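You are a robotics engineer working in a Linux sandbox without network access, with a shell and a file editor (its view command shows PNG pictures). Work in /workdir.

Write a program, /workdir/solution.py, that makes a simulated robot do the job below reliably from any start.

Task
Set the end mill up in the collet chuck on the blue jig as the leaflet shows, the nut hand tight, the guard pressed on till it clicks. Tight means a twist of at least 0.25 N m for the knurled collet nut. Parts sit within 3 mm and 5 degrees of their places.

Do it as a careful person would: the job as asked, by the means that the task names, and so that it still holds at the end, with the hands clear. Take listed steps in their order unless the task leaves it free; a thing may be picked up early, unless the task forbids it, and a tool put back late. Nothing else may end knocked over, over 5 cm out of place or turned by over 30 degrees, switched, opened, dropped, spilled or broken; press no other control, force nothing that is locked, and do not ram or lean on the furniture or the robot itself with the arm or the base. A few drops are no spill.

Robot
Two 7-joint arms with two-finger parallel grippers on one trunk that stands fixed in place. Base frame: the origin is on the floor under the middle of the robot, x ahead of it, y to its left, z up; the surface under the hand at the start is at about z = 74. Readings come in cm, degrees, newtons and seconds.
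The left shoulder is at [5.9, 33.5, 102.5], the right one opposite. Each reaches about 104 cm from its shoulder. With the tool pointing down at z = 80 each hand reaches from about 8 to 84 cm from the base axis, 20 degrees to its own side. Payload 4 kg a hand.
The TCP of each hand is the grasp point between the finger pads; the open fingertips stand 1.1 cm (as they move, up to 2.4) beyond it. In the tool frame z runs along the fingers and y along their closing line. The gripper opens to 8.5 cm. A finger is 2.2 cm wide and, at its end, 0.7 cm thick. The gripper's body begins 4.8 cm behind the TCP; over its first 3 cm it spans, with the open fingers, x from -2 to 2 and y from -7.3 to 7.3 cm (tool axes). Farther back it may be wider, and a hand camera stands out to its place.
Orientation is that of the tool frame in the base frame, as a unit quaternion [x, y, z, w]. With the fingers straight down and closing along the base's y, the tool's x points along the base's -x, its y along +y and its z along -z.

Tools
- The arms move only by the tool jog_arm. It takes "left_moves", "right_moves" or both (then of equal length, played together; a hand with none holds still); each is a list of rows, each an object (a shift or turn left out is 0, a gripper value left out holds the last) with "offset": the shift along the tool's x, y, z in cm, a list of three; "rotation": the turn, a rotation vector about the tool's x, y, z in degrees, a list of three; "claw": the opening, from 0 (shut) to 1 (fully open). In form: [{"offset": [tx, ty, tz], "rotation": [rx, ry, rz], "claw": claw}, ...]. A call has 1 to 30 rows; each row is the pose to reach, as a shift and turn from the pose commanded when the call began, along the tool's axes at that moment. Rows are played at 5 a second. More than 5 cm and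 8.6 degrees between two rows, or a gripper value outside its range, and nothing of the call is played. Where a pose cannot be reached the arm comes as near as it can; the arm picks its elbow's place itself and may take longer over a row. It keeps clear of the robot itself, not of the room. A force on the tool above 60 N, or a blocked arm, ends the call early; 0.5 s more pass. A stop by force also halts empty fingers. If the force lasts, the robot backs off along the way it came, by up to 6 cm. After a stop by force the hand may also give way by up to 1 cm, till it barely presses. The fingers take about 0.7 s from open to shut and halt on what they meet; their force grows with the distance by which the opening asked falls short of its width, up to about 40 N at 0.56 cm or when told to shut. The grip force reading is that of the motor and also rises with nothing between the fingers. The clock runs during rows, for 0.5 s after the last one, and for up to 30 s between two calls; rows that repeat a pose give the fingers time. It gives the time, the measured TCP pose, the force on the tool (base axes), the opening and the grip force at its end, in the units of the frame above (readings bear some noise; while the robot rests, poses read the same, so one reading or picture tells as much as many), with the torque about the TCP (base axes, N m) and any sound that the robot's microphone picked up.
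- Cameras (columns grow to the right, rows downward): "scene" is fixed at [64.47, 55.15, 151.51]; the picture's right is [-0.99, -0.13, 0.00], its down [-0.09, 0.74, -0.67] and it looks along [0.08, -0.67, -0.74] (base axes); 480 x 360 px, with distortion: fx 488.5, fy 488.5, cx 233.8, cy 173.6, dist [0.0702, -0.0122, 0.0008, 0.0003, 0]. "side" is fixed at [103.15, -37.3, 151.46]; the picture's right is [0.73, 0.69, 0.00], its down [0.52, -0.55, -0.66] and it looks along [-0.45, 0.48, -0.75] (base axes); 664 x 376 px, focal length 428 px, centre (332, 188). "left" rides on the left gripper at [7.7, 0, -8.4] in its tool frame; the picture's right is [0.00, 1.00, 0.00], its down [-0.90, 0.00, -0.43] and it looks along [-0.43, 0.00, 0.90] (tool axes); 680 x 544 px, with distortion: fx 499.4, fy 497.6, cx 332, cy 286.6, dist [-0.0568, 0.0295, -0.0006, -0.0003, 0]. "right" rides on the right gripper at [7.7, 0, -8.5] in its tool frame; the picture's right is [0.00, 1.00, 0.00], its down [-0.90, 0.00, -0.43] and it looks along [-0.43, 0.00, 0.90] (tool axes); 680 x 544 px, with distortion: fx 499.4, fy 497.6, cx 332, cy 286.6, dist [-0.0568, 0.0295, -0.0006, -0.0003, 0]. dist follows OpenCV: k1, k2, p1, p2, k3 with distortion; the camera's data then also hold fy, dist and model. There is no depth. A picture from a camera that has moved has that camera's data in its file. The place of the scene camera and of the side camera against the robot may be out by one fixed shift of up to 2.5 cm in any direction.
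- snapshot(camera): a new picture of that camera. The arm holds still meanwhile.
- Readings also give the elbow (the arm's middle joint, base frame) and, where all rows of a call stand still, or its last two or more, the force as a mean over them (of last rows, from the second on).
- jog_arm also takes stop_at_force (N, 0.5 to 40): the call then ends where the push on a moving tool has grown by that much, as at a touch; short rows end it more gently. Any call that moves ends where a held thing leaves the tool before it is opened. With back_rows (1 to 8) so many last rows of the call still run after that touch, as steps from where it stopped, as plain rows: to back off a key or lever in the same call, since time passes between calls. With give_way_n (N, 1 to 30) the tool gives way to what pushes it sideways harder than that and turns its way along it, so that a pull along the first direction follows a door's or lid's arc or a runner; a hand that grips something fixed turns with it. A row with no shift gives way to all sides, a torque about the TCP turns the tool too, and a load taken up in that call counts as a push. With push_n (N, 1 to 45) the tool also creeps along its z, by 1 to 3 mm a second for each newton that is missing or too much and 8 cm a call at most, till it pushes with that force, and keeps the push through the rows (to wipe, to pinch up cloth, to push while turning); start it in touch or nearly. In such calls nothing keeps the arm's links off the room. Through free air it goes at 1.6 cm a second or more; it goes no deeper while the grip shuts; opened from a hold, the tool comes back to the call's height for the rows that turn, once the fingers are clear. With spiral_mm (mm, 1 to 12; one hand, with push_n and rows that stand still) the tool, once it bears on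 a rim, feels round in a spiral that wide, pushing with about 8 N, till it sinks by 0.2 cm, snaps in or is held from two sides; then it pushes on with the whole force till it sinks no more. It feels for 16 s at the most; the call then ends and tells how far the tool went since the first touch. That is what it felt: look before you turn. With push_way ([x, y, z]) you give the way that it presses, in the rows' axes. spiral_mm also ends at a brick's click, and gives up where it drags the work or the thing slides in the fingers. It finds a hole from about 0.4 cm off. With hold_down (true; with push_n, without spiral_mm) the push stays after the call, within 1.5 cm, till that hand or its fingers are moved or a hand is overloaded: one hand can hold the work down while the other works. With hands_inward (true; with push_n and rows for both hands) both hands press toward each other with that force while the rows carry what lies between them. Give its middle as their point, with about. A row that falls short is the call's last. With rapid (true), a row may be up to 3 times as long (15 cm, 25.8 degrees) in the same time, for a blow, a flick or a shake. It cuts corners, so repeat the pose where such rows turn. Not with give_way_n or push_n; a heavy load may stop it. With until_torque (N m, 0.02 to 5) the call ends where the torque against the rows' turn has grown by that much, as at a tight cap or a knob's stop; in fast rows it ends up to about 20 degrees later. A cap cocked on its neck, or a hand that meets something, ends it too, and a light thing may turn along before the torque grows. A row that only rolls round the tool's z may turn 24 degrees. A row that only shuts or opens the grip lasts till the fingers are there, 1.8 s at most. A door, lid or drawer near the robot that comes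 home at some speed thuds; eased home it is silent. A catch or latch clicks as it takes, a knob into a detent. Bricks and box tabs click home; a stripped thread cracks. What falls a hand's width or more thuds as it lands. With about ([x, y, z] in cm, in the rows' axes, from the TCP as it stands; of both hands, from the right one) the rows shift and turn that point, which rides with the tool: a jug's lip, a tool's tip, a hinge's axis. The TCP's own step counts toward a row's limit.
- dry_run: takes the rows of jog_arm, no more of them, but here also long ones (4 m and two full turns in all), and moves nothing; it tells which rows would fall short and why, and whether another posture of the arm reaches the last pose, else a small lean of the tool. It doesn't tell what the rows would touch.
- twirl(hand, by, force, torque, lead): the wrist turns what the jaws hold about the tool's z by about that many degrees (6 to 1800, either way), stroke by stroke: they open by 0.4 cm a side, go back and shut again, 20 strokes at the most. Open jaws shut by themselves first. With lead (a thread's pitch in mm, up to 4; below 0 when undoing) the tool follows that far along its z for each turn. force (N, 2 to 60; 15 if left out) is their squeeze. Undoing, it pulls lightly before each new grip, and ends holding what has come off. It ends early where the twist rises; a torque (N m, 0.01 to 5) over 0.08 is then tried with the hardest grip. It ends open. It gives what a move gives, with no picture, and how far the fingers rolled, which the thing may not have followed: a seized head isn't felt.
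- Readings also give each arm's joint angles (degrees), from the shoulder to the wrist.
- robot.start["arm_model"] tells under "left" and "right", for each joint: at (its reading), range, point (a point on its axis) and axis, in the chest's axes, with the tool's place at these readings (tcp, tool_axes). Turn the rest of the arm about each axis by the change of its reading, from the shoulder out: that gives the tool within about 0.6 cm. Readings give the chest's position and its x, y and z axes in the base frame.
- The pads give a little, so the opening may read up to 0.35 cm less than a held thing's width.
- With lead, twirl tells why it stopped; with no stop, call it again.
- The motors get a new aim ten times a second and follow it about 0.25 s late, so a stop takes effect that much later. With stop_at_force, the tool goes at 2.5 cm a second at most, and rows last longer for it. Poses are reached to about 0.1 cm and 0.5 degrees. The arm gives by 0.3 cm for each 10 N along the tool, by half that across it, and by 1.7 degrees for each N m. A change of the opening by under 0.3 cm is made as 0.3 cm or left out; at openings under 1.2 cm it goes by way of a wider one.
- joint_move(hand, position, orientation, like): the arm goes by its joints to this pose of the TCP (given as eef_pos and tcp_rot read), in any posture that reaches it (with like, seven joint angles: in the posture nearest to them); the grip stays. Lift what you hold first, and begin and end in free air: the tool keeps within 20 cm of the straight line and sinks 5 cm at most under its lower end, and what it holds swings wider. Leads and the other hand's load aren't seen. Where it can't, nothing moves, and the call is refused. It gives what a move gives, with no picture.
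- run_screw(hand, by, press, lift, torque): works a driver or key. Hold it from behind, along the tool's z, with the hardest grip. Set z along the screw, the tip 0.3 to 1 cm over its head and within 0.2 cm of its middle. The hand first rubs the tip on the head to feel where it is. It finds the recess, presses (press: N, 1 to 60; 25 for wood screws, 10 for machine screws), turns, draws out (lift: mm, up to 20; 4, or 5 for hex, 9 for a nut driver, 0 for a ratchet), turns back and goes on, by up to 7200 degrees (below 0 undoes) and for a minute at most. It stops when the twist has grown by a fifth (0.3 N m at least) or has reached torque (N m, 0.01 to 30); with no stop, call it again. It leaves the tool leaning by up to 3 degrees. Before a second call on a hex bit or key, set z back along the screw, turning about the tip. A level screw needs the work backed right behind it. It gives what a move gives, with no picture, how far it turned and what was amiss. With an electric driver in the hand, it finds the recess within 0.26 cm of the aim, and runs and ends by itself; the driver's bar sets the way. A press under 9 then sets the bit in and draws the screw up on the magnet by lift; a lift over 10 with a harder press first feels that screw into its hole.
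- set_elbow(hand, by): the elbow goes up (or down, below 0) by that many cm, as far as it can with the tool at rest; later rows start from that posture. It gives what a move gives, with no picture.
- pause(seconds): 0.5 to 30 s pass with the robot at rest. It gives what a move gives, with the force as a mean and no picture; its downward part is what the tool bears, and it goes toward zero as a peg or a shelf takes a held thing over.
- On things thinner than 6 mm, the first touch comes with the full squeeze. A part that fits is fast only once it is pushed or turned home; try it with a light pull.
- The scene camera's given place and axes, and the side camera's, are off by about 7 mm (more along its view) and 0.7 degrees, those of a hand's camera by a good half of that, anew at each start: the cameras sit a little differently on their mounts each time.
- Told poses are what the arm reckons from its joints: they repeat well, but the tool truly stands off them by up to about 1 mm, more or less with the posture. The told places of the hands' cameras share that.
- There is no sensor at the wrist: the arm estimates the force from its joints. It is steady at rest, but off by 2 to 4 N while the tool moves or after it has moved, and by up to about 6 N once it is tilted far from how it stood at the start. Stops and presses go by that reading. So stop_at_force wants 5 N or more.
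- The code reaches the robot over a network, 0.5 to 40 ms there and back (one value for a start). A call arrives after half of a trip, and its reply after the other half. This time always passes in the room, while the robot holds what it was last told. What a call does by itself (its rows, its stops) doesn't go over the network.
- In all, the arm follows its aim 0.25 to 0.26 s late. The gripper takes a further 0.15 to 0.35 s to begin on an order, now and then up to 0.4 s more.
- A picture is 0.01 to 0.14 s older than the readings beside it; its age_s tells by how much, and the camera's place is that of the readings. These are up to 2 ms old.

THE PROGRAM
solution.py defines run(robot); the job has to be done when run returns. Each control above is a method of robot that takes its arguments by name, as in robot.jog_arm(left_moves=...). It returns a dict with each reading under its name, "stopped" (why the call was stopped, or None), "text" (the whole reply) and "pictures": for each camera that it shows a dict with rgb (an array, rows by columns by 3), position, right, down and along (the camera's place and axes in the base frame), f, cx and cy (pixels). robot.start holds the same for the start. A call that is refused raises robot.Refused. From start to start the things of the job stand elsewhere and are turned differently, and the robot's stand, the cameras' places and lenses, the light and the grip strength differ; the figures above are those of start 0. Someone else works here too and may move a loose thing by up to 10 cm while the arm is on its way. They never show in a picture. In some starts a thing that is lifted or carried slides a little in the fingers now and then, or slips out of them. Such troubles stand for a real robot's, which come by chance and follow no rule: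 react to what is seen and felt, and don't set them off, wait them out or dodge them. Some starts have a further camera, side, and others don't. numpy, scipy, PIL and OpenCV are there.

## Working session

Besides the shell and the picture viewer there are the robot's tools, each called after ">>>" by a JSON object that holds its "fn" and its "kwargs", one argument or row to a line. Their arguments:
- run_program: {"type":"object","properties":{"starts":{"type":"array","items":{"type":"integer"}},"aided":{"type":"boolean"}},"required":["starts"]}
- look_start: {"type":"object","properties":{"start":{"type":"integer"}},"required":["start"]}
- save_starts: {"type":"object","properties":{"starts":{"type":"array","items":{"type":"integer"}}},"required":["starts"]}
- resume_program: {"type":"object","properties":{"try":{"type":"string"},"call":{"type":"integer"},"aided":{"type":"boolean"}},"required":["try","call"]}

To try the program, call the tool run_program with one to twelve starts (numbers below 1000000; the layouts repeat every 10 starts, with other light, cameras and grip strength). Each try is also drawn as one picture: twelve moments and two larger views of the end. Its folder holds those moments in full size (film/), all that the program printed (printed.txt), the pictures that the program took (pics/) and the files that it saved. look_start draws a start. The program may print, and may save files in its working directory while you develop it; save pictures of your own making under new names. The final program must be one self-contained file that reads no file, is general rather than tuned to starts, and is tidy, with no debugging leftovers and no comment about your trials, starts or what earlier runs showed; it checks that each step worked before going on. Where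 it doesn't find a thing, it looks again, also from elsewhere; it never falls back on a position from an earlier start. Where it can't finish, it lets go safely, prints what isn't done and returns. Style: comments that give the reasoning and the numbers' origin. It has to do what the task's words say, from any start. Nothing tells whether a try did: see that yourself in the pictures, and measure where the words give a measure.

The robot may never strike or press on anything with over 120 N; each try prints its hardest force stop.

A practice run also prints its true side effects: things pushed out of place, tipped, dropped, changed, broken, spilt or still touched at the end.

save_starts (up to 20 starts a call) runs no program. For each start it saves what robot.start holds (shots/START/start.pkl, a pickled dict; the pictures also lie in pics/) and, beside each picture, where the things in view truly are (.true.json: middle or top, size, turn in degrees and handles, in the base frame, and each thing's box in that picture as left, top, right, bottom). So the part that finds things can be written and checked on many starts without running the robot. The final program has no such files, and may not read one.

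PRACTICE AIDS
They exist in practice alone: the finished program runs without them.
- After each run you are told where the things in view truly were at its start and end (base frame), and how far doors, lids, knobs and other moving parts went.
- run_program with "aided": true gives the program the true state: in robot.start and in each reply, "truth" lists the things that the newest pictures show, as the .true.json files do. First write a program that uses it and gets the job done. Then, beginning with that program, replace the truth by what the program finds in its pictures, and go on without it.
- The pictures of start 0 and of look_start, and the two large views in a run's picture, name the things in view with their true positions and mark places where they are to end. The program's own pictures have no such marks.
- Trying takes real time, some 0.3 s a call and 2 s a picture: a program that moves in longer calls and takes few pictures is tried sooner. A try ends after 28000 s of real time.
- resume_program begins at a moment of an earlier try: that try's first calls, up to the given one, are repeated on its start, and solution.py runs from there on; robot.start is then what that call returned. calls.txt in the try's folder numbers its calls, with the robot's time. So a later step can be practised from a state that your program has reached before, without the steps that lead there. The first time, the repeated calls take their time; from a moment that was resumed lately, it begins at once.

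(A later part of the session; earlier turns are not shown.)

```bash
cd /workdir; grep -v -E "stroke|surveyed" runs/029_start21/notes.txt | cut -c1-210
```

```text
[5 74s] holder candidate 0.29 [73.12 25.02 82.39] [-0.04  0.01  1.  ]   T [85.0, 37.6, 76.0] -18.0 76 [72.0, 80.0]
[5 74s] holder candidate 0.29 [73.05 25.07 81.65] [-0.  0.  1.]   T [85.0, 37.6, 76.0] -18.0 76 [72.0, 80.0]
[5 74s] holder candidate 0.25 [87.56 20.26 75.92] [0.06 0.97 0.24]   T [85.0, 37.6, 76.0] -18.0 76 [72.0, 80.0]
[12 110s] holder candidate 0.20 [73.14 25.28 81.81] [-0.03 -0.01  1.  ]   T [85.0, 37.6, 76.0] -18.0 76 [72.0, 80.0]
[12 110s] holder candidate 0.18 [73.02 25.25 81.04] [ 0. -0.  1.]   T [85.0, 37.6, 76.0] -18.0 76 [72.0, 80.0]
[12 110s] holder candidate 0.16 [73.02 25.19 82.58] [0.   0.01 1.  ]   T [85.0, 37.6, 76.0] -18.0 76 [72.0, 80.0]
[17 145s] holder candidate 0.50 [85.13 37.57 75.88] [-0.32 -0.92  0.24]   T [85.0, 37.6, 76.0] -18.0 76 [72.0, 80.0]
[17 145s] holder candidate 0.20 [73.2  25.07 82.1 ] [0.09 0.19 0.98]   T [85.0, 37.6, 76.0] -18.0 76 [72.0, 80.0]
[17 145s] holder candidate 0.16 [93.62 31.35 75.98] [-0.18 -0.95  0.24]   T [85.0, 37.6, 76.0] -18.0 76 [72.0, 80.0]
[27 203s] holder candidate 0.54 [85.05 37.53 75.96] [-0.33 -0.91  0.24]   T [85.0, 37.6, 76.0] -18.0 76 [72.0, 80.0]
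[27 203s] holder candidate 0.08 [86.32 37.55 80.14] [ 0.  0. -1.]   T [85.0, 37.6, 76.0] -18.0 76 [72.0, 80.0]
[27 203s] holder candidate 0.08 [85.14 37.13 80.16] [-0. -0.  1.]   T [85.0, 37.6, 76.0] -18.0 76 [72.0, 80.0]
[27 203s] holder found 0.54 @[83.05 31.91 77.45] yaw 163.3 axis [-0.33 -0.91  0.24] [85.05 37.53 75.96] False   T [85.0, 37.6, 76.0] -18.0 76 [72.0, 80.0]
[27 204s] plan 25.08 left 45.68 @[82.99 32.72 78.19] yaw 86.3 axis [ 0.4   0.41 -0.82] then @[52.49 13.4  78.27] yaw 30.0 axis [ 0.45  0.26 -0.86]
[31 219s] holder measured 0.58 @[83.02 31.96 77.48] yaw 163.5 axis [-0.32 -0.92  0.24]   T [85.0, 37.6, 76.0] -18.0 76 [72.0, 80.0]
[31 220s] plan 25.13 left 45.91 @[82.96 32.77 78.22] yaw 86.6 axis [ 0.4   0.42 -0.82] then @[52.49 13.4  78.27] yaw 30.0 axis [ 0.45  0.26 -0.86]
[34 229s] holder measured 0.57 @[83.05 31.94 77.45] yaw 163.4 axis [-0.32 -0.91  0.24]   T [85.0, 37.6, 76.0] -18.0 76 [72.0, 80.0]
[37 237s] holder gap 2.91   T [85.1, 37.6, 76.0] -18.0 76 [72.0, 80.0]
[50 299s] holder candidate 0.46 [57.14 15.96 76.05] [-0.83 -0.51  0.24]   T [57.1, 15.9, 76.0] -63.0 76 [71.6, 80.3]
[50 299s] holder candidate 0.24 [73.42 25.48 81.9 ] [0.12 0.04 0.99]   T [57.1, 15.9, 76.0] -63.0 76 [71.6, 80.3]
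[50 299s] holder candidate 0.22 [72.92 24.96 81.89] [-0. -0.  1.]   T [57.1, 15.9, 76.0] -63.0 76 [71.6, 80.3]
[60 321s] holder candidate 0.49 [57.08 15.93 75.99] [-0.83 -0.51  0.24]   T [57.1, 15.9, 76.0] -63.0 76 [71.6, 80.3]
[60 321s] holder candidate 0.08 [56.79 17.36 80.14] [-0.  0. -1.]   T [57.1, 15.9, 76.0] -63.0 76 [71.6, 80.3]
[60 321s] holder candidate 0.02 [57.05 16.16 80.13] [-0.  0.  1.]   T [57.1, 15.9, 76.0] -63.0 76 [71.6, 80.3]
[60 321s] holder found 0.49 @[52.   12.8  77.48] yaw -64.5 axis [-0.83 -0.51  0.24] [57.08 15.93 75.99] False   T [57.1, 15.9, 76.0] -63.0 76 [71.6, 80.3]
[60 328s] plan 34.47 left 31.69 @[52.77 13.27 78.52] yaw -148.3 axis [ 0.16  0.1  -0.98] then @[72.55  3.15 87.3 ] yaw -70.1 axis [ 0.31 -0.85 -0.42]
[64 340s] holder measured 0.49 @[52.05 12.69 77.48] yaw -64.7 axis [-0.83 -0.51  0.24]   T [57.1, 15.9, 76.0] -63.0 76 [71.6, 80.3]
[64 347s] plan 34.46 left 31.50 @[52.83 13.17 78.52] yaw -148.5 axis [ 0.16  0.1  -0.98] then @[72.55  3.15 87.3 ] yaw -70.1 axis [ 0.31 -0.85 -0.42]
[67 353s] holder measured 0.50 @[52.09 12.76 77.47] yaw -64.8 axis [-0.83 -0.51  0.24]   T [57.1, 15.9, 76.0] -63.0 76 [71.6, 80.3]
[70 356s] holder gap 2.96   T [57.1, 15.9, 76.0] -64.0 76 [71.6, 80.3]
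[76 372s] holder held 0.22 @[72.6   2.77 97.45] yaw -5.1 axis [-4.4 12.6] [73.55  0.06 85.49] expected [72.88  1.99 85.77]   T [73.8, -0.4, 92.4] 8.0 37 [85.8, 99.0]
[76 379s] holder held 0.61 @[72.5   3.01 97.39] yaw 9.5 axis [-0.21  0.57  0.8 ] [75.05 -3.97 87.59] expected [72.88  1.99 85.77]   T [73.8, -0.4, 92.4] 8.0 37 [85.8, 99.0]
[81 390s] holder held 0.69 @[73.15  1.7  98.11] yaw 28.0 axis [ 5.5 -9.7] [71.96  3.77 86.05] expected [72.87  2.03 85.78]   T [72.6, 2.7, 92.0] 18.0 12 [85.4, 98.6]
[86 396s] holder held 0.73 @[72.98  1.97 98.03] yaw 21.5 axis [0.3 0.9] [72.91  1.76 85.73] expected [72.8   1.88 85.68]   T [73.0, 1.9, 91.8] 9.0 1 [85.6, 98.0]
   >> 89 ['stopped in row 7 (left hand): the force on the tool changed by as much as was asked']
[89 403s] holder lowered @[72.96  1.99 88.85] yaw 19.4 axis [-0.2  0.2] to go [-0.01 -0.    1.02] [ 0.7 -2.2 -1.2]   T [73.1, 2.0, 82.7] 7.0 0 [76.5, 88.8]
   >> 91 ['stopped in row 7 (left hand): the force on the tool changed by as much as was asked']
[91 405s] holder lowered @[73.05  1.93 88.84] yaw 22.9 axis [-0.2 -0.1] to go [ 0.08 -0.06  1.01] [ 0.2 -1.6 -1.5]   T [73.1, 2.0, 82.7] 10.0 0 [76.5, 88.8]
   >> 93 ['stopped in row 6 (left hand): the force on the tool changed by as much as was asked']
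[93 408s] holder lowered @[72.89  2.09 88.85] yaw 17.2 axis [ 0.2 -0.1] to go [-0.08  0.1   1.02] [-0.4 -1.3 -1.1]   T [73.0, 2.1, 82.7] 5.0 0 [76.5, 88.8]
   >> 95 ['stopped in row 7 (left hand): the force on the tool changed by as much as was asked']
[95 410s] holder lowered @[73.05  1.94 88.88] yaw 24.9 axis [-0.3  0.4] to go [ 0.08 -0.05  1.05] [-0.3 -2.   0.3]   T [73.1, 2.0, 82.7] 13.0 0 [76.5, 88.8]
   >> 97 ['stopped in row 6 (left hand): the force on the tool changed by as much as was asked']
[97 412s] holder lowered @[72.96  1.97 88.85] yaw 14.5 axis [ 0.3 -0. ] to go [-0.01 -0.03  1.02] [ 0.3 -2.  -1.6]   T [73.0, 2.0, 82.7] 2.0 0 [76.5, 88.8]
[105 422s] holder inspected 0.67 @[72.97  1.98 88.87] yaw 1.2 axis [-0.3  0.3] [ 0.   -0.02  0.94]   T [73.0, 2.0, 82.7] 2.0 0 [76.5, 88.8]
** To put the holder in place: the holder does not sit right.
[105 428s] plan 7.21 left 20.59 @[72.25  1.7  88.83] yaw 21.5 axis [ 0.54  0.2  -0.82] then @[72.7   2.72 87.9 ] yaw -70.1 axis [ 0.19 -0.54 -0.82]
[109 437s] holder measured 0.81 @[73.    1.99 88.78] yaw 2.2 axis [-0.3  0.3]   T [73.0, 2.0, 82.7] 2.0 0 [76.5, 88.8]
[109 442s] plan 7.34 left 11.64 @[72.24  1.83 88.74] yaw 12.5 axis [ 0.56  0.12 -0.82] then @[72.84  2.76 87.9 ] yaw -80.1 axis [ 0.1  -0.57 -0.82]
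[113 448s] holder measured 0.85 @[73.    1.96 88.74] yaw 2.3 axis [-0.3  0.3]   T [73.0, 2.0, 82.7] 2.0 0 [76.5, 88.8]
[116 450s] holder gap 2.96   T [73.0, 2.0, 82.7] 2.0 0 [76.5, 88.8]
[123 467s] holder held 0.74 @[72.85  2.15 98.13] yaw -90.5 axis [-0.5  1.2] [72.95  1.9  85.83] expected [72.85  2.11 85.7 ]   T [73.0, 2.1, 91.9] -90.0 0 [85.7, 98.1]
   >> 126 ['stopped in row 7 (left hand): the force on the tool changed by as much as was asked']
[126 475s] holder lowered @[72.96  1.99 88.52] yaw -90.0 axis [-0.1  0.1] to go [-0.01 -0.    0.69] [ 0.1 -0.7 -1.2]   T [73.0, 2.0, 82.3] -90.0 1 [76.1, 88.5]
[128 477s] holder lowered @[72.92  1.99 88.09] yaw -87.5 axis [ 0.2 -0.1] to go [-0.05  0.    0.26] [-0.9  0.1  1.2]   T [73.0, 2.0, 81.9] -89.0 0 [75.7, 88.0]
[136 488s] holder inspected 0.64 @[72.97  1.98 88.04] yaw 91.6 axis [-0.4 -0. ] [-0.   -0.02  0.11]   T [73.0, 2.0, 81.8] -89.0 0 [75.7, 88.0]
[136 494s] plan 9.85 right -20.00 @[ 68.34 -16.18  80.19] yaw -20.0 axis [ 0.4  -0.14 -0.91] then @[72.67  1.46 90.11] yaw 59.9 axis [ 0.21  0.37 -0.91]
[143 507s] block measured 0.94 @[ 70.66 -22.18  73.91] yaw -78.3 axis [-0.  0.]   T [70.7, -22.2, 75.3] -78.0 0 [74.0, 76.6]
[143 507s] collet measured 0.85 @[ 69.45 -16.31  79.11] yaw 0.0 axis [-0. -0.]   T [69.5, -16.3, 77.3] -78.0 0 [75.4, 79.2]
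[143 513s] plan 9.86 right -19.99 @[ 68.88 -16.11  80.29] yaw -20.0 axis [ 0.4  -0.14 -0.91] then @[72.67  1.46 90.11] yaw 59.9 axis [ 0.21  0.37 -0.91]
[147 519s] block measured 0.93 @[ 70.59 -22.17  73.9 ] yaw -78.3 axis [-0.  0.]   T [70.7, -22.2, 75.3] -78.0 0 [74.0, 76.6]
[147 519s] collet measured 0.74 @[ 69.35 -16.3   79.08] yaw 0.0 axis [-0.1 -0. ]   T [69.5, -16.3, 77.3] -78.0 0 [75.4, 79.2]
[150 521s] collet gap 2.00   T [69.4, -16.4, 77.3] -78.0 1 [75.4, 79.2]
   >> 153 ['heard: thud']
[154 525s] collet DROPPED 15.76 0.51   T [77.4, -20.2, 75.0] 24.0 90 [73.6, 76.4]
[154 525s] collet slipped @[70.81 -7.13 96.11] yaw 20.7 axis [ 0.39  0.15 -0.91]   T [77.4, -20.2, 75.0] 24.0 90 [73.6, 76.4]
** To put the collet in place: the collet slipped out of the fingers.
[160 548s] collet candidate 0.61 [ 77.42 -20.17  74.86] [-0.41  0.91 -0.  ]   T [77.4, -20.2, 75.0] 24.0 90 [73.6, 76.4]
[160 548s] collet candidate 0.41 [69.51 -2.03 75.77] [-0.02  1.   -0.09]   T [77.4, -20.2, 75.0] 24.0 90 [73.6, 76.4]
[160 548s] collet candidate 0.34 [69.51 -2.11 74.96] [0.01 1.   0.  ]   T [77.4, -20.2, 75.0] 24.0 90 [73.6, 76.4]
[170 572s] collet candidate 0.63 [ 77.42 -20.17  74.9 ] [-0.41  0.91  0.  ]   T [77.4, -20.2, 75.0] 24.0 90 [73.6, 76.4]
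[170 572s] collet candidate 0.50 [ 77.35 -19.96  74.85] [-0.41  0.91 -0.  ]   T [77.4, -20.2, 75.0] 24.0 90 [73.6, 76.4]
[170 572s] collet candidate 0.38 [ 76.88 -20.38  74.93] [-0.41  0.91  0.  ]   T [77.4, -20.2, 75.0] 24.0 90 [73.6, 76.4]
[170 572s] collet found 0.63 @[ 76.64 -18.44  74.9 ] yaw 112.8 axis [-0.41  0.91  0.  ] [ 77.42 -20.17  74.9 ] False   T [77.4, -20.2, 75.0] 24.0 90 [73.6, 76.4]
[170 574s] collet nudge @[ 79.04 -23.21  76.9 ] yaw -30.0 axis [ 0.22 -0.13 -0.97] @[ 74.77 -11.46  76.9 ] yaw -30.0 axis [ 0.22 -0.13 -0.97]   T [77.4, -20.2, 75.0] 24.0 90 [73.6, 76.4]
[184 612s] collet candidate 0.48 [ 72.57 -13.11  74.75] [-0.79  0.61  0.06]   T [72.6, -13.3, 75.0] 50.0 90 [73.6, 76.4]
[184 612s] collet candidate 0.37 [ 68.74 -16.28  77.55] [ 0.97  0.23 -0.03]   T [72.6, -13.3, 75.0] 50.0 90 [73.6, 76.4]
[184 612s] collet candidate 0.30 [85.97 -4.13 75.02] [-0.98  0.2  -0.  ]   T [72.6, -13.3, 75.0] 50.0 90 [73.6, 76.4]
[194 639s] collet candidate 0.54 [ 72.53 -13.24  74.91] [-0.78  0.62  0.  ]   T [72.6, -13.3, 75.0] 50.0 90 [73.6, 76.4]
[194 639s] collet candidate 0.49 [ 72.55 -13.23  74.87] [-0.78  0.62  0.01]   T [72.6, -13.3, 75.0] 50.0 90 [73.6, 76.4]
[194 639s] collet candidate 0.49 [ 72.56 -13.23  74.87] [-0.78  0.62  0.  ]   T [72.6, -13.3, 75.0] 50.0 90 [73.6, 76.4]
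[194 639s] collet found 0.54 @[ 71.05 -12.05  74.91] yaw 134.4 axis [-0.78  0.62  0.  ] [ 72.53 -13.24  74.91] False   T [72.6, -13.3, 75.0] 50.0 90 [73.6, 76.4]
[194 642s] collet nudge @[ 75.17 -15.97  76.91] yaw 30.0 axis [ 0.22  0.13 -0.97] @[ 71.63 -11.76  76.91] yaw 30.0 axis [ 0.22  0.13 -0.97]   T [72.6, -13.3, 75.0] 50.0 90 [73.6, 76.4]
[208 679s] collet candidate 0.56 [69.1  -9.47 74.95] [-0.81  0.59 -0.  ]   T [69.2, -9.6, 75.0] 52.0 90 [73.6, 76.4]
[208 679s] collet candidate 0.42 [85.39 -2.89 74.99] [0.14 0.99 0.  ]   T [69.2, -9.6, 75.0] 52.0 90 [73.6, 76.4]
[208 679s] collet candidate 0.40 [70.41 -2.99 74.9 ] [1. 0. 0.]   T [69.2, -9.6, 75.0] 52.0 90 [73.6, 76.4]
[218 704s] collet candidate 0.62 [69.2  -9.57 74.88] [-0.78  0.62  0.  ]   T [69.2, -9.6, 75.0] 52.0 90 [73.6, 76.4]
[218 704s] collet candidate 0.62 [69.17 -9.57 74.9 ] [-0.78  0.63  0.  ]   T [69.2, -9.6, 75.0] 52.0 90 [73.6, 76.4]
[218 704s] collet candidate 0.39 [68.72 -9.98 75.  ] [-0.78  0.63 -0.  ]   T [69.2, -9.6, 75.0] 52.0 90 [73.6, 76.4]
[218 704s] collet found 0.62 @[67.71 -8.39 74.88] yaw 134.8 axis [-0.78  0.62  0.  ] [69.2  -9.57 74.88] False   T [69.2, -9.6, 75.0] 52.0 90 [73.6, 76.4]
[218 714s] plan 14.47 right -38.43 @[67.67 -8.36 76.82] yaw 141.6 axis [ 0.16 -0.13 -0.98] then @[72.63  0.07 88.97] yaw 79.9 axis [ 0.17  0.96 -0.21]
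[222 724s] collet measured 0.53 @[67.6  -8.39 74.87] yaw 127.7 axis [-0.79  0.62  0.  ]   T [69.2, -9.6, 75.0] 52.0 90 [73.6, 76.4]
[222 735s] plan 14.53 right -38.20 @[67.57 -8.37 76.82] yaw 141.8 axis [ 0.16 -0.13 -0.98] then @[72.63  0.06 88.97] yaw 79.9 axis [ 0.17  0.96 -0.21]
[225 742s] collet measured 0.67 @[67.73 -8.49 74.83] yaw 140.4 axis [-0.78  0.62  0.  ]   T [69.2, -9.6, 75.0] 52.0 90 [73.6, 76.4]
[228 744s] collet gap 1.95   T [69.2, -9.7, 75.0] 53.0 90 [73.6, 76.4]
[235 760s] collet held 0.65 @[72.98  1.75 93.82] yaw 79.9 axis [-0.2 -0.1] [72.99  1.76 90.02] expected [72.98  1.8  90.09]   T [73.0, 1.7, 92.0] -55.0 1 [90.1, 93.9]
[238 764s] collet lowered @[72.97  2.   89.58] yaw 79.5 axis [ 0.1 -0.3] to go [-0.    0.03 -0.05] [-0.2 -0.8 -0.3]   T [73.0, 1.9, 87.8] -55.0 0 [85.9, 89.7]
[245 773s] collet inspected 0.66 @[72.98  1.9  88.99] yaw -0.1 axis [0.9 0.1] [ 0.01 -0.08  0.06]   T [73.0, 2.0, 87.1] -56.0 0 [85.2, 89.0]
[245 778s] plan 5.65 right 50.00 @[ 70.08 -22.68  82.21] yaw 50.0 axis [ 0.27  0.32 -0.91] then @[72.59  1.43 93.03] yaw 49.9 axis [ 0.27  0.32 -0.91]
[249 785s] block measured 0.94 @[ 70.56 -22.15  73.89] yaw -77.8 axis [0. 0.]   T [70.6, -22.2, 75.3] -78.0 0 [74.0, 76.6]
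[249 785s] mill measured 0.37 @[ 70.56 -22.19  83.19] yaw -0.0 axis [-0.  0.]   T [70.6, -22.2, 78.8] -78.0 0 [74.4, 83.3]
[249 790s] plan 5.66 right 49.97 @[ 70.16 -22.66  82.19] yaw 50.0 axis [ 0.27  0.32 -0.91] then @[72.59  1.43 93.03] yaw 49.9 axis [ 0.27  0.32 -0.91]
[252 794s] block measured 0.94 @[ 70.55 -22.21  73.88] yaw -77.8 axis [-0.  0.]   T [70.6, -22.2, 75.3] -78.0 0 [74.0, 76.6]
[252 794s] mill measured 0.49 @[ 70.59 -22.22  83.18] yaw -0.0 axis [ 0.1 -0. ]   T [70.6, -22.2, 78.8] -78.0 0 [74.4, 83.3]
[255 797s] mill gap 0.99   T [70.6, -22.2, 78.9] -78.0 0 [74.4, 83.3]
   >> 258 ['heard: thud']
[259 800s] mill DROPPED 18.91 0.31   T [79.2, -12.2, 74.5] -73.0 90 [73.8, 75.2]
[259 800s] mill slipped @[ 70.91 -15.35 100.98] yaw 50.1 axis [ 0.28  0.32 -0.9 ]   T [79.2, -12.2, 74.5] -73.0 90 [73.8, 75.2]
** To put the mill in place: the mill slipped out of the fingers.
[265 823s] mill candidate 0.72 [ 79.22 -12.13  74.35] [ 0.96  0.28 -0.  ]   T [79.2, -12.2, 74.5] -73.0 90 [73.8, 75.2]
[265 823s] mill candidate 0.36 [ 81.36 -11.51  74.37] [0.96 0.28 0.  ]   T [79.2, -12.2, 74.5] -73.0 90 [73.8, 75.2]
[265 823s] mill candidate 0.12 [ 76.78 -12.86  74.35] [-0.96 -0.29  0.  ]   T [79.2, -12.2, 74.5] -73.0 90 [73.8, 75.2]
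[275 845s] mill candidate 0.64 [ 79.19 -12.2   74.43] [ 0.96  0.29 -0.  ]   T [79.2, -12.2, 74.5] -73.0 90 [73.8, 75.2]
[275 845s] mill candidate 0.35 [ 81.22 -11.58  74.43] [0.96 0.29 0.  ]   T [79.2, -12.2, 74.5] -73.0 90 [73.8, 75.2]
[275 845s] mill candidate 0.30 [ 76.5  -13.01  74.44] [-0.96 -0.28  0.  ]   T [79.2, -12.2, 74.5] -73.0 90 [73.8, 75.2]
[275 845s] mill found 0.64 @[ 83.45 -10.92  74.43] yaw -164.0 axis [ 0.96  0.29 -0.  ] [ 79.19 -12.2   74.43] False   T [79.2, -12.2, 74.5] -73.0 90 [73.8, 75.2]
[275 847s] mill nudge @[ 81.43 -13.96  76.91] yaw 60.0 axis [ 0.29  0.5  -0.82] @[ 76.01 -13.01  76.91] yaw 60.0 axis [ 0.29  0.5  -0.82]   T [79.2, -12.2, 74.5] -73.0 90 [73.8, 75.2]
[289 876s] mill candidate 0.74 [ 78.31 -11.22  74.38] [0.98 0.18 0.  ]   T [78.3, -11.3, 74.5] -79.0 90 [73.9, 75.1]
[289 876s] mill candidate 0.41 [ 75.65 -11.71  74.36] [-0.98 -0.19  0.  ]   T [78.3, -11.3, 74.5] -79.0 90 [73.9, 75.1]
[289 876s] mill candidate 0.27 [88.64 -5.19 74.45] [-0.98  0.2  -0.  ]   T [78.3, -11.3, 74.5] -79.0 90 [73.9, 75.1]
[299 896s] mill candidate 0.70 [ 78.26 -11.28  74.46] [ 0.98  0.19 -0.  ]   T [78.3, -11.3, 74.5] -79.0 90 [73.9, 75.1]
< truncated lines 123-165 >
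...] yaw -161.1 axis [ 0.94  0.35 -0.  ] [72.81 -8.24 74.45] False   T [72.9, -8.2, 74.5] 110.0 90 [73.9, 75.1]
[419 1172s] mill nudge @[77.73 -8.51 76.95] yaw 30.0 axis [ 0.22  0.13 -0.97] @[74.28 -9.12 76.95] yaw 30.0 axis [ 0.22  0.13 -0.97]   T [72.9, -8.2, 74.5] 110.0 90 [73.9, 75.1]
[433 1199s] mill candidate 0.70 [72.86 -8.16 74.39] [0.94 0.34 0.  ]   T [72.9, -8.2, 74.5] 110.0 90 [73.9, 75.1]
[433 1199s] mill candidate 0.24 [88.    1.67 74.49] [-0.1  -0.99 -0.  ]   T [72.9, -8.2, 74.5] 110.0 90 [73.9, 75.1]
[433 1199s] mill candidate 0.20 [ 70.43 -23.01  78.83] [-0.01  0.41 -0.91]   T [72.9, -8.2, 74.5] 110.0 90 [73.9, 75.1]
[443 1226s] mill candidate 0.67 [72.84 -8.25 74.41] [ 0.94  0.35 -0.  ]   T [72.9, -8.2, 74.5] 110.0 90 [73.9, 75.1]
[443 1226s] mill candidate 0.39 [74.71 -7.55 74.42] [0.94 0.34 0.  ]   T [72.9, -8.2, 74.5] 110.0 90 [73.9, 75.1]
[443 1226s] mill candidate 0.12 [71.07 -8.92 74.42] [-0.94 -0.35  0.  ]   T [72.9, -8.2, 74.5] 110.0 90 [73.9, 75.1]
[443 1226s] mill found 0.67 @[77.01 -6.69 74.41] yaw -167.6 axis [ 0.94  0.35 -0.  ] [72.84 -8.25 74.41] False   T [72.9, -8.2, 74.5] 110.0 90 [73.9, 75.1]
[443 1228s] mill nudge @[ 74.48 -10.31  76.89] yaw 90.0 axis [ 0.    0.57 -0.82] @[ 71.03 -10.92  76.89] yaw 90.0 axis [ 0.    0.57 -0.82]   T [72.9, -8.2, 74.5] 110.0 90 [73.9, 75.1]
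[457 1270s] mill candidate 0.70 [72.87 -8.17 74.38] [0.94 0.34 0.  ]   T [72.9, -8.2, 74.5] 110.0 90 [73.9, 75.1]
[457 1270s] mill candidate 0.41 [74.78 -7.49 74.42] [0.94 0.34 0.  ]   T [72.9, -8.2, 74.5] 110.0 90 [73.9, 75.1]
[457 1270s] mill candidate 0.41 [84.86 -1.58 74.52] [-0.1  -0.99  0.  ]   T [72.9, -8.2, 74.5] 110.0 90 [73.9, 75.1]
[467 1312s] mill candidate 0.65 [72.87 -8.24 74.43] [ 0.94  0.35 -0.  ]   T [72.9, -8.2, 74.5] 110.0 90 [73.9, 75.1]
[467 1312s] mill candidate 0.36 [74.92 -7.45 74.4 ] [0.94 0.34 0.  ]   T [72.9, -8.2, 74.5] 110.0 90 [73.9, 75.1]
[467 1312s] mill candidate 0.19 [71.14 -8.9  74.45] [-0.93 -0.36  0.  ]   T [72.9, -8.2, 74.5] 110.0 90 [73.9, 75.1]
[467 1312s] mill found 0.65 @[77.03 -6.67 74.43] yaw -160.7 axis [ 0.94  0.35 -0.  ] [72.87 -8.24 74.43] False   T [72.9, -8.2, 74.5] 110.0 90 [73.9, 75.1]
[467 1313s] mill nudge @[77.97 -6.93 76.91] yaw 30.0 axis [ 0.5   0.29 -0.82] @[74.52 -7.53 76.91] yaw 30.0 axis [ 0.5   0.29 -0.82]   T [72.9, -8.2, 74.5] 110.0 90 [73.9, 75.1]
[481 1347s] mill candidate 0.71 [70.15 -9.01 74.37] [ 0.93  0.38 -0.  ]   T [70.2, -9.0, 74.5] 113.0 90 [73.9, 75.1]
[481 1347s] mill candidate 0.23 [87.97  1.44 74.5 ] [-0.1  -0.99 -0.  ]   T [70.2, -9.0, 74.5] 113.0 90 [73.9, 75.1]
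[481 1347s] mill candidate 0.22 [ 69.46 -23.53  78.18] [ 0.48  0.55 -0.68]   T [70.2, -9.0, 74.5] 113.0 90 [73.9, 75.1]
[491 1390s] mill candidate 0.65 [70.19 -8.95 74.43] [0.93 0.37 0.  ]   T [70.2, -9.0, 74.5] 113.0 90 [73.9, 75.1]
[491 1390s] mill candidate 0.38 [72.15 -8.17 74.44] [0.93 0.37 0.  ]   T [70.2, -9.0, 74.5] 113.0 90 [73.9, 75.1]
[491 1390s] mill candidate 0.37 [68.38 -9.72 74.45] [-0.93 -0.38  0.  ]   T [70.2, -9.0, 74.5] 113.0 90 [73.9, 75.1]
[491 1390s] mill found 0.65 @[74.32 -7.3  74.43] yaw 22.0 axis [0.93 0.37 0.  ] [70.19 -8.95 74.43] False   T [70.2, -9.0, 74.5] 113.0 90 [73.9, 75.1]
[491 1391s] plan 31.78 right 21.81 @[ 66.98 -10.23  76.67] yaw 21.8 axis [ 0.  0. -1.] then @[ 55.   -21.45  76.74] yaw 90.0 axis [-0.  0. -1.]
[495 1403s] mill measured 0.65 @[74.28 -7.3  74.41] yaw 22.5 axis [0.92 0.38 0.  ]   T [70.2, -9.0, 74.5] 113.0 90 [73.9, 75.1]
[495 1404s] plan 32.04 right 22.36 @[ 66.97 -10.31  76.67] yaw 22.4 axis [ 0.  0. -1.] then @[ 55.   -21.45  76.76] yaw 90.0 axis [ 0.  0. -1.]
[498 1410s] mill measured 0.51 @[74.38 -7.34 74.39] yaw 22.2 axis [0.93 0.37 0.  ]   T [70.2, -9.0, 74.5] 113.0 90 [73.9, 75.1]
[501 1416s] mill gap 0.96   T [70.2, -9.0, 74.5] 113.0 90 [73.9, 75.1]
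[513 1470s] mill candidate 0.60 [ 54.97 -18.2   74.49] [-0.01  1.    0.  ]   T [55.0, -18.1, 74.5] -180.0 90 [73.9, 75.1]
[513 1470s] mill candidate 0.44 [ 55.   -20.39  74.51] [ 0. -1. -0.]   T [55.0, -18.1, 74.5] -180.0 90 [73.9, 75.1]
[513 1470s] mill candidate 0.34 [ 54.96 -15.96  74.48] [-0.01  1.    0.  ]   T [55.0, -18.1, 74.5] -180.0 90 [73.9, 75.1]
[523 1510s] mill candidate 0.62 [ 54.96 -18.15  74.45] [-0.01  1.   -0.  ]   T [55.0, -18.1, 74.5] -180.0 90 [73.9, 75.1]
[523 1510s] mill candidate 0.38 [ 55.   -16.02  74.32] [-0.02  1.    0.  ]   T [55.0, -18.1, 74.5] -180.0 90 [73.9, 75.1]
[523 1510s] mill candidate 0.36 [ 54.97 -20.34  74.48] [ 0.01 -1.    0.  ]   T [55.0, -18.1, 74.5] -180.0 90 [73.9, 75.1]
[523 1510s] mill found 0.62 @[ 54.94 -13.7   74.45] yaw -91.4 axis [-0.01  1.   -0.  ] [ 54.96 -18.15  74.45] False   T [55.0, -18.1, 74.5] -180.0 90 [73.9, 75.1]
[523 1512s] plan 15.97 right -89.63 @[ 54.95 -16.35  76.67] yaw 90.4 axis [ 0. -0. -1.] then @[72.59 -0.29 91.38] yaw -108.6 axis [0.18 0.98 0.  ]
[527 1527s] mill measured 0.75 @[ 54.86 -13.63  74.43] yaw -91.2 axis [-0.  1. -0.]   T [55.0, -18.1, 74.5] -180.0 90 [73.9, 75.1]
[527 1530s] plan 16.38 right -89.86 @[ 54.86 -16.28  76.67] yaw 90.1 axis [ 0. -0. -1.] then @[72.59 -0.31 91.38] yaw -108.6 axis [0.18 0.98 0.  ]
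[530 1536s] mill measured 0.66 @[ 54.88 -13.73  74.41] yaw -90.5 axis [-0.02  1.   -0.  ]   T [55.0, -18.1, 74.5] -180.0 90 [73.9, 75.1]
[533 1538s] mill gap 0.99   T [54.9, -18.1, 74.5] -180.0 90 [73.9, 75.1]
[539 1548s] mill held 0.67 @[72.96  1.9  99.92] yaw 79.4 axis [ 0.5 -0.7] [72.88  2.   91.02] expected [72.92  1.84 91.02]   T [73.0, 1.9, 95.5] -112.0 0 [91.1, 100.0]
   >> 541 ['stopped in row 7 (right hand): the force on the tool changed by as much as was asked']
[541 1550s] mill lowered @[72.95  1.93 97.82] yaw 80.0 axis [-0.4 -0.2] to go [-0.03  0.03  3.89] [ 2.4 -1.4 -2.1]   T [73.0, 1.9, 93.4] -111.0 1 [89.0, 97.9]
[544 1553s] mill held 0.68 @[72.94  1.9  99.87] yaw 79.6 axis [0.3 0.2] [72.9   1.87 90.97] expected [72.95  1.8  91.  ]   T [73.0, 1.8, 95.5] -112.0 1 [91.0, 100.0]
   >> 546 ['stopped in row 7 (right hand): the force on the tool changed by as much as was asked']
[546 1556s] mill lowered @[72.93  1.91 97.81] yaw 79.6 axis [ 0.1 -0.1] to go [ 0.02 -0.06  3.88] [ 0.7 -1.7  2. ]   T [73.0, 1.8, 93.4] -112.0 1 [89.0, 97.9]
[549 1559s] mill held 0.68 @[73.    1.96 99.91] yaw 80.0 axis [0.4 0.3] [72.93  1.92 91.01] expected [73.02  1.94 91.01]   T [73.0, 1.9, 95.5] -111.0 1 [91.1, 100.0]
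   >> 551 ['stopped in row 7 (right hand): the force on the tool changed by as much as was asked']
[551 1565s] mill lowered @[73.04  1.73 97.84] yaw 79.5 axis [-0.2 -0.2] to go [ 0.05 -0.02  3.91] [ 0.7 -2.2  0.9]   T [73.1, 1.7, 93.4] -112.0 1 [89.0, 97.9]
[554 1568s] mill held 0.68 @[72.95  1.85 99.87] yaw 80.0 axis [-0.1  0.1] [72.97  1.83 90.97] expected [73.05  1.8  91.  ]   T [73.0, 1.8, 95.5] -111.0 1 [91.0, 99.9]
   >> 556 ['stopped in row 7 (right hand): the force on the tool changed by as much as was asked']
[556 1573s] mill lowered @[73.1   2.02 97.83] yaw 80.0 axis [-0.2 -0.1] to go [ 0.01 -0.01  3.9 ] [ 0.6 -2.7 -0.4]   T [73.2, 1.9, 93.4] -111.0 1 [89.0, 97.9]
[559 1576s] mill held 0.69 @[73.02  1.91 99.92] yaw 79.9 axis [ 0.2 -0.2] [72.98  1.95 91.02] expected [73.05  1.88 91.04]   T [73.1, 1.9, 95.5] -111.0 1 [91.1, 100.0]
   >> 561 ['stopped in row 7 (right hand): the force on the tool changed by as much as was asked']
[561 1585s] mill lowered @[72.75  1.82 97.83] yaw 80.0 axis [-0.2 -0.1] to go [-0.03 -0.04  3.9 ] [ 0.8 -1.2  1. ]   T [72.8, 1.7, 93.5] -111.0 1 [89.0, 97.9]
[564 1589s] mill held 0.69 @[73.05  1.95 99.84] yaw 79.5 axis [0.3 0.2] [72.99  1.92 90.94] expected [73.06  1.87 90.96]   T [73.1, 1.8, 95.5] -112.0 1 [91.0, 99.9]
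   >> 566 ['stopped in row 7 (right hand): the force on the tool changed by as much as was asked']
[566 1597s] mill lowered @[73.13  1.72 97.85] yaw 79.9 axis [-0.3 -0.2] to go [-0.04 -0.05  3.92] [ 0.9 -2.4  0.6]   T [73.2, 1.6, 93.4] -111.0 1 [89.0, 97.9]
[569 1601s] mill held 0.69 @[72.97  2.   99.86] yaw 79.9 axis [0.1 0.7] [72.96  1.89 90.96] expected [73.04  1.9  90.97]   T [73.0, 1.9, 95.5] -111.0 1 [91.0, 99.9]
[572 1614s] mill lowered @[72.91  2.11 94.01] yaw 80.4 axis [-0.1 -0.2] to go [-0.01 -0.02  0.08] [ 0.6 -5.   2.7]   T [73.0, 2.1, 89.7] -111.0 1 [85.2, 94.1]
[579 1637s] mill inspected 0.44 @[73.04  1.99 94.06] yaw -0.1 axis [-0.6 -0.2] [0.06 0.1  0.03]   T [73.0, 2.0, 89.6] -111.0 0 [85.2, 94.1]
[579 1647s] plan 8.12 right 14.40 @[57.29 -5.02 76.9 ] yaw 14.4 axis [ 0.41  0.11 -0.91] then @[72.71  1.53 90.06] yaw 59.9 axis [ 0.21  0.37 -0.91]
[582 1656s] nut measured 0.91 @[57.74 -4.92 76.72] yaw -2.8 axis [0. 0.]   T [57.8, -5.0, 75.3] -102.0 0 [74.0, 76.6]
[582 1665s] plan 8.10 right 17.19 @[57.25 -5.07 77.  ] yaw 17.2 axis [ 0.4   0.12 -0.91] then @[72.71  1.53 90.06] yaw 59.9 axis [ 0.21  0.37 -0.91]
[588 1680s] nut measured 0.87 @[57.73 -4.97 76.75] yaw 2.8 axis [0. 0.]   T [57.8, -5.0, 75.3] -102.0 0 [74.0, 76.6]
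[591 1687s] nut gap 4.19   T [57.7, -4.9, 75.3] -102.0 0 [74.0, 76.6]
   >> 594 ['heard: thud']
[595 1693s] nut DROPPED 9.92 0.02   T [58.2, -5.8, 75.3] -100.0 0 [74.0, 76.6]
[595 1693s] nut slipped @[57.5  -4.95 86.81] yaw 18.1 axis [ 0.4   0.14 -0.91]   T [58.2, -5.8, 75.3] -100.0 0 [74.0, 76.6]
** To put the nut in place: the nut slipped out of the fingers.
[602 1719s] nut candidate 0.91 [58.16 -5.82 75.24] [ 0. -0.  1.]   T [58.2, -5.8, 75.3] -100.0 0 [74.0, 76.6]
[602 1719s] nut candidate 0.69 [58.26 -6.05 75.21] [ 0. -0. -1.]   T [58.2, -5.8, 75.3] -100.0 0 [74.0, 76.6]
[602 1719s] nut candidate 0.31 [57.59 -5.28 76.08] [-0.66  0.75 -0.  ]   T [58.2, -5.8, 75.3] -100.0 0 [74.0, 76.6]
[612 1747s] nut candidate 0.88 [58.19 -5.81 75.22] [0. 0. 1.]   T [58.2, -5.8, 75.3] -100.0 0 [74.0, 76.6]
[612 1747s] nut candidate 0.70 [58.17 -5.88 74.98] [-0. -0. -1.]   T [58.2, -5.8, 75.3] -100.0 0 [74.0, 76.6]
[612 1747s] nut candidate 0.22 [57.01 -6.57 76.09] [-0.92  0.4  -0.  ]   T [58.2, -5.8, 75.3] -100.0 0 [74.0, 76.6]
[612 1747s] nut found 0.88 @[58.18 -5.81 76.52] yaw -0.0 axis [0. 0.] [58.19 -5.81 75.22] False   T [58.2, -5.8, 75.3] -100.0 0 [74.0, 76.6]
[612 1757s] plan 8.16 right 9.99 @[57.68 -5.9  76.8 ] yaw 10.0 axis [ 0.42  0.07 -0.91] then @[72.71  1.53 90.06] yaw 59.9 axis [ 0.21  0.37 -0.91]
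[616 1780s] nut measured 0.90 @[58.13 -5.85 76.63] yaw -5.6 axis [0. 0.]   T [58.2, -5.8, 75.3] -100.0 0 [74.0, 76.6]
[616 1791s] plan 8.14 right 14.39 @[57.63 -5.98 76.91] yaw 14.4 axis [ 0.41  0.11 -0.91] then @[72.71  1.53 90.06] yaw 59.9 axis [ 0.21  0.37 -0.91]
[622 1800s] nut measured 0.88 @[58.12 -5.83 76.75] yaw -5.6 axis [0. 0.]   T [58.2, -5.8, 75.3] -100.0 0 [74.0, 76.6]
[625 1802s] nut gap 4.16   T [58.2, -5.8, 75.3] -100.0 0 [74.0, 76.6]
[629 1809s] nut held 0.79 @[72.97  1.8  98.82] yaw 39.7 axis [-0.1  0.4] [72.98  1.78 96.22] expected [72.98  1.81 96.14]   T [73.0, 2.0, 97.4] -55.0 0 [96.1, 98.8]
[632 1816s] nut lowered @[73.03  1.89 89.92] yaw 40.0 axis [-0.   0.2] to go [ 0.06 -0.09  0.24] [ 0.7 -3.   1.9]   T [73.0, 2.0, 88.5] -54.0 0 [87.2, 89.8]
[639 1828s] nut inspected 0.77 @[73.    1.95 89.85] yaw -0.1 axis [-0.5 -0.6] [ 0.04 -0.02  0.07]   T [73.0, 2.0, 88.5] -54.0 0 [87.2, 89.8]
   >> 695 ['stopped in row 3 (right hand): the torque grew by the amount asked']
   >> 703 ['stopped in row 6 (right hand): the torque grew by the amount asked']
   >> 707 ['stopped in row 5 (right hand): the torque grew by the amount asked']
[715 2096s] nut inspected 0.77 @[72.94  1.94 89.39] yaw -0.1 axis [-0.4 -0.5] [-0.03 -0.04  0.06]   T [73.0, 2.0, 88.1] -80.0 0 [86.8, 89.4]
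[715 2100s] plan 8.58 right 50.00 @[ 71.44 -28.48  79.82] yaw 50.0 axis [ 0.27  0.32 -0.91] then @[72.65  1.53 95.31] yaw 49.9 axis [ 0.27  0.32 -0.91]
[719 2122s] block measured 0.95 @[ 70.53 -22.15  73.93] yaw -77.8 axis [ 0. -0.]   T [70.6, -22.2, 75.3] -78.0 0 [74.0, 76.6]
[719 2122s] guard measured 0.78 @[ 71.8  -28.06  78.93] yaw -0.0 axis [ 0. -0.]   T [71.9, -28.1, 77.2] -78.0 0 [75.4, 79.0]
[719 2127s] plan 8.65 right 40.02 @[ 71.34 -28.45  79.76] yaw 40.0 axis [ 0.32  0.27 -0.91] then @[72.65  1.53 95.31] yaw 49.9 axis [ 0.27  0.32 -0.91]
[725 2141s] block measured 0.93 @[ 70.52 -22.19  73.88] yaw -77.8 axis [-0. -0.]   T [70.6, -22.2, 75.3] -78.0 0 [74.0, 76.6]
[725 2141s] guard measured 0.86 @[ 71.78 -28.11  78.88] yaw -0.0 axis [-0. -0.]   T [71.9, -28.1, 77.2] -78.0 0 [75.4, 79.0]
[728 2145s] guard gap 1.79   T [71.8, -28.0, 77.2] -78.0 0 [75.4, 79.0]
   >> 731 ['heard: thud']
[732 2150s] guard DROPPED 10.35 0.03   T [71.9, -27.1, 78.4] -74.0 0 [76.6, 80.2]
[732 2150s] guard slipped @[ 71.26 -27.47  90.1 ] yaw 40.2 axis [ 0.32  0.27 -0.91]   T [71.9, -27.1, 78.4] -74.0 0 [76.6, 80.2]
** To put the guard in place: the guard slipped out of the fingers.
[739 2185s] guard candidate 0.71 [ 71.86 -27.15  78.32] [-0.  0.  1.]   T [71.9, -27.1, 78.4] -74.0 0 [76.6, 80.2]
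[739 2185s] guard candidate 0.68 [ 71.9  -27.14  78.25] [-0.    0.01  1.  ]   T [71.9, -27.1, 78.4] -74.0 0 [76.6, 80.2]
[739 2185s] guard candidate 0.62 [ 71.72 -27.17  78.26] [ 0. -0. -1.]   T [71.9, -27.1, 78.4] -74.0 0 [76.6, 80.2]
[748 2245s] guard candidate 0.73 [ 71.79 -27.14  78.36] [0. 0. 1.]   T [71.9, -27.1, 78.4] -74.0 0 [76.6, 80.2]
[748 2245s] guard candidate 0.69 [ 71.8  -27.15  78.35] [0.02 0.02 1.  ]   T [71.9, -27.1, 78.4] -74.0 0 [76.6, 80.2]
[748 2245s] guard candidate 0.65 [ 71.75 -27.12  78.25] [-0. -0. -1.]   T [71.9, -27.1, 78.4] -74.0 0 [76.6, 80.2]
[748 2245s] guard found 0.73 @[ 71.8  -27.14  80.16] yaw -3.4 axis [0. 0.] [ 71.8  -27.14  78.36] False   T [71.9, -27.1, 78.4] -74.0 0 [76.6, 80.2]
[748 2251s] plan 6.39 right 46.60 @[ 71.38 -27.58  80.99] yaw 46.6 axis [ 0.29  0.31 -0.91] then @[72.65  1.53 95.31] yaw 49.9 axis [ 0.27  0.32 -0.91]
[752 2270s] guard measured 0.77 @[ 71.79 -27.06  80.15] yaw -6.8 axis [0. 0.]   T [71.9, -27.1, 78.4] -74.0 0 [76.6, 80.2]
[752 2276s] plan 6.40 right 43.17 @[ 71.35 -27.48  80.99] yaw 43.2 axis [ 0.31  0.29 -0.91] then @[72.65  1.53 95.31] yaw 49.9 axis [ 0.27  0.32 -0.91]
[756 2288s] guard measured 0.85 @[ 71.8  -27.13  80.15] yaw -13.7 axis [0. 0.]   T [71.9, -27.1, 78.4] -74.0 0 [76.6, 80.2]
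[759 2294s] guard gap 1.79   T [71.8, -27.1, 78.4] -74.0 0 [76.6, 80.2]
[763 2306s] guard held 0.77 @[73.13  1.81 99.61] yaw -0.3 axis [-0.4 -0.5] [73.16  1.84 96.01] expected [73.14  1.8  96.01]   T [73.2, 2.0, 97.8] -67.0 0 [96.0, 99.6]
[766 2319s] guard lowered @[73.04  1.96 94.65] yaw -0.2 axis [-0.3 -0.2] to go [ 0.   -0.04  0.27] [ 0.2 -0.5  3.6]   T [73.1, 2.1, 92.8] -67.0 1 [91.0, 94.6]
[773 2333s] guard inspected 0.75 @[72.94  1.91 94.67] yaw -0.1 axis [ 0.1 -0.3] [-0.1  -0.09  0.19]   T [73.0, 2.0, 92.8] -67.0 0 [91.0, 94.6]
   >> 779 ['heard: snap']
[779 2351s] guard pressed [ 0.03  0.11 -0.19] [-1.5 -1.9 16.3]   T [73.1, 2.1, 92.7] -67.0 1 [90.9, 94.5]
[786 2364s] guard inspected 0.74 @[72.96  1.94 94.54] yaw -0.1 axis [-0.1 -0.5] [-0.08 -0.05  0.06]   T [73.0, 2.0, 92.7] -67.0 0 [90.9, 94.5]
** Done.
```

```bash
cd /workdir && awk -F'[][ ]' '$2>=275 && $2<=470 || /^\*\*|>>/' runs/029_start21/notes.txt | grep -E "found|nudge|\*\*|>> (3|4[0-6]|2[7-9])" | cut -c1-200 | sed -n 1,60p
```

```text
** To put the holder in place: the holder does not sit right.
** To put the collet in place: the collet slipped out of the fingers.
** To put the mill in place: the mill slipped out of the fingers.
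[275 845s] mill found 0.64 @[ 83.45 -10.92  74.43] yaw -164.0 axis [ 0.96  0.29 -0.  ] [ 79.19 -12.2   74.43] False   T [79.2, -12.2, 74.5] -73.0 90 [73.8, 75.2]
[275 847s] mill nudge @[ 81.43 -13.96  76.91] yaw 60.0 axis [ 0.29  0.5  -0.82] @[ 76.01 -13.01  76.91] yaw 60.0 axis [ 0.29  0.5  -0.82]   T [79.2, -12.2, 74.5] -73.0 90 [73.8, 75.2]
[299 896s] mill found 0.70 @[ 82.63 -10.44  74.46] yaw -169.9 axis [ 0.98  0.19 -0.  ] [ 78.26 -11.28  74.46] False   T [78.3, -11.3, 74.5] -79.0 90 [73.9, 75.1]
[299 898s] mill nudge @[ 82.73 -12.32  76.94] yaw 0.0 axis [ 0.57  0.   -0.82] @[ 77.32 -11.36  76.94] yaw 0.0 axis [ 0.57  0.   -0.82]   T [78.3, -11.3, 74.5] -79.0 90 [73.9, 75.1]
[323 948s] mill found 0.69 @[82.42 -9.32 74.49] yaw -168.4 axis [ 0.98  0.2  -0.  ] [ 78.06 -10.22  74.49] False   T [78.1, -10.2, 74.5] 101.0 90 [73.9, 75.1]
[323 950s] mill nudge @[ 83.84 -10.32  76.97] yaw 60.0 axis [ 0.29  0.5  -0.82] @[ 80.4  -10.93  76.97] yaw 60.0 axis [ 0.29  0.5  -0.82]   T [78.1, -10.2, 74.5] 101.0 90 [73.9, 75.1]
[347 1002s] mill found 0.71 @[82.09 -9.07 74.43] yaw -167.9 axis [ 0.97  0.23 -0.  ] [ 77.76 -10.11  74.43] False   T [77.8, -10.1, 74.5] 103.0 90 [73.9, 75.1]
[347 1003s] mill nudge @[82.83 -8.96 76.91] yaw 0.0 axis [ 0.57  0.   -0.82] @[79.38 -9.57 76.91] yaw 0.0 axis [ 0.57  0.   -0.82]   T [77.8, -10.1, 74.5] 103.0 90 [73.9, 75.1]
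[371 1060s] mill found 0.67 @[79.32 -9.22 74.45] yaw 16.4 axis [0.96 0.28 0.  ] [ 75.05 -10.48  74.45] False   T [75.1, -10.5, 74.5] 106.0 90 [73.9, 75.1]
[371 1063s] mill nudge @[ 77.31 -11.83  76.95] yaw 30.0 axis [ 0.22  0.13 -0.97] @[ 74.02 -10.63  76.95] yaw 30.0 axis [ 0.22  0.13 -0.97]   T [75.1, -10.5, 74.5] 106.0 90 [73.9, 75.1]
[395 1115s] mill found 0.65 @[78.04 -7.77 74.45] yaw -159.5 axis [ 0.92  0.39 -0.  ] [73.94 -9.5  74.45] False   T [74.0, -9.5, 74.5] 112.0 90 [73.9, 75.1]
[395 1118s] mill nudge @[ 76.39 -10.62  76.95] yaw 0.0 axis [ 0.26  0.   -0.97] @[73.1  -9.43 76.95] yaw 0.0 axis [ 0.26  0.   -0.97]   T [74.0, -9.5, 74.5] 112.0 90 [73.9, 75.1]
[419 1169s] mill found 0.66 @[76.98 -6.67 74.45] yaw -161.1 axis [ 0.94  0.35 -0.  ] [72.81 -8.24 74.45] False   T [72.9, -8.2, 74.5] 110.0 90 [73.9, 75.1]
[419 1172s] mill nudge @[77.73 -8.51 76.95] yaw 30.0 axis [ 0.22  0.13 -0.97] @[74.28 -9.12 76.95] yaw 30.0 axis [ 0.22  0.13 -0.97]   T [72.9, -8.2, 74.5] 110.0 90 [73.9, 75.1]
[443 1226s] mill found 0.67 @[77.01 -6.69 74.41] yaw -167.6 axis [ 0.94  0.35 -0.  ] [72.84 -8.25 74.41] False   T [72.9, -8.2, 74.5] 110.0 90 [73.9, 75.1]
[443 1228s] mill nudge @[ 74.48 -10.31  76.89] yaw 90.0 axis [ 0.    0.57 -0.82] @[ 71.03 -10.92  76.89] yaw 90.0 axis [ 0.    0.57 -0.82]   T [72.9, -8.2, 74.5] 110.0 90 [73.9, 75.1]
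[467 1312s] mill found 0.65 @[77.03 -6.67 74.43] yaw -160.7 axis [ 0.94  0.35 -0.  ] [72.87 -8.24 74.43] False   T [72.9, -8.2, 74.5] 110.0 90 [73.9, 75.1]
[467 1313s] mill nudge @[77.97 -6.93 76.91] yaw 30.0 axis [ 0.5   0.29 -0.82] @[74.52 -7.53 76.91] yaw 30.0 axis [ 0.5   0.29 -0.82]   T [72.9, -8.2, 74.5] 110.0 90 [73.9, 75.1]
** To put the nut in place: the nut slipped out of the fingers.
** To put the guard in place: the guard slipped out of the fingers.
** Done.
```

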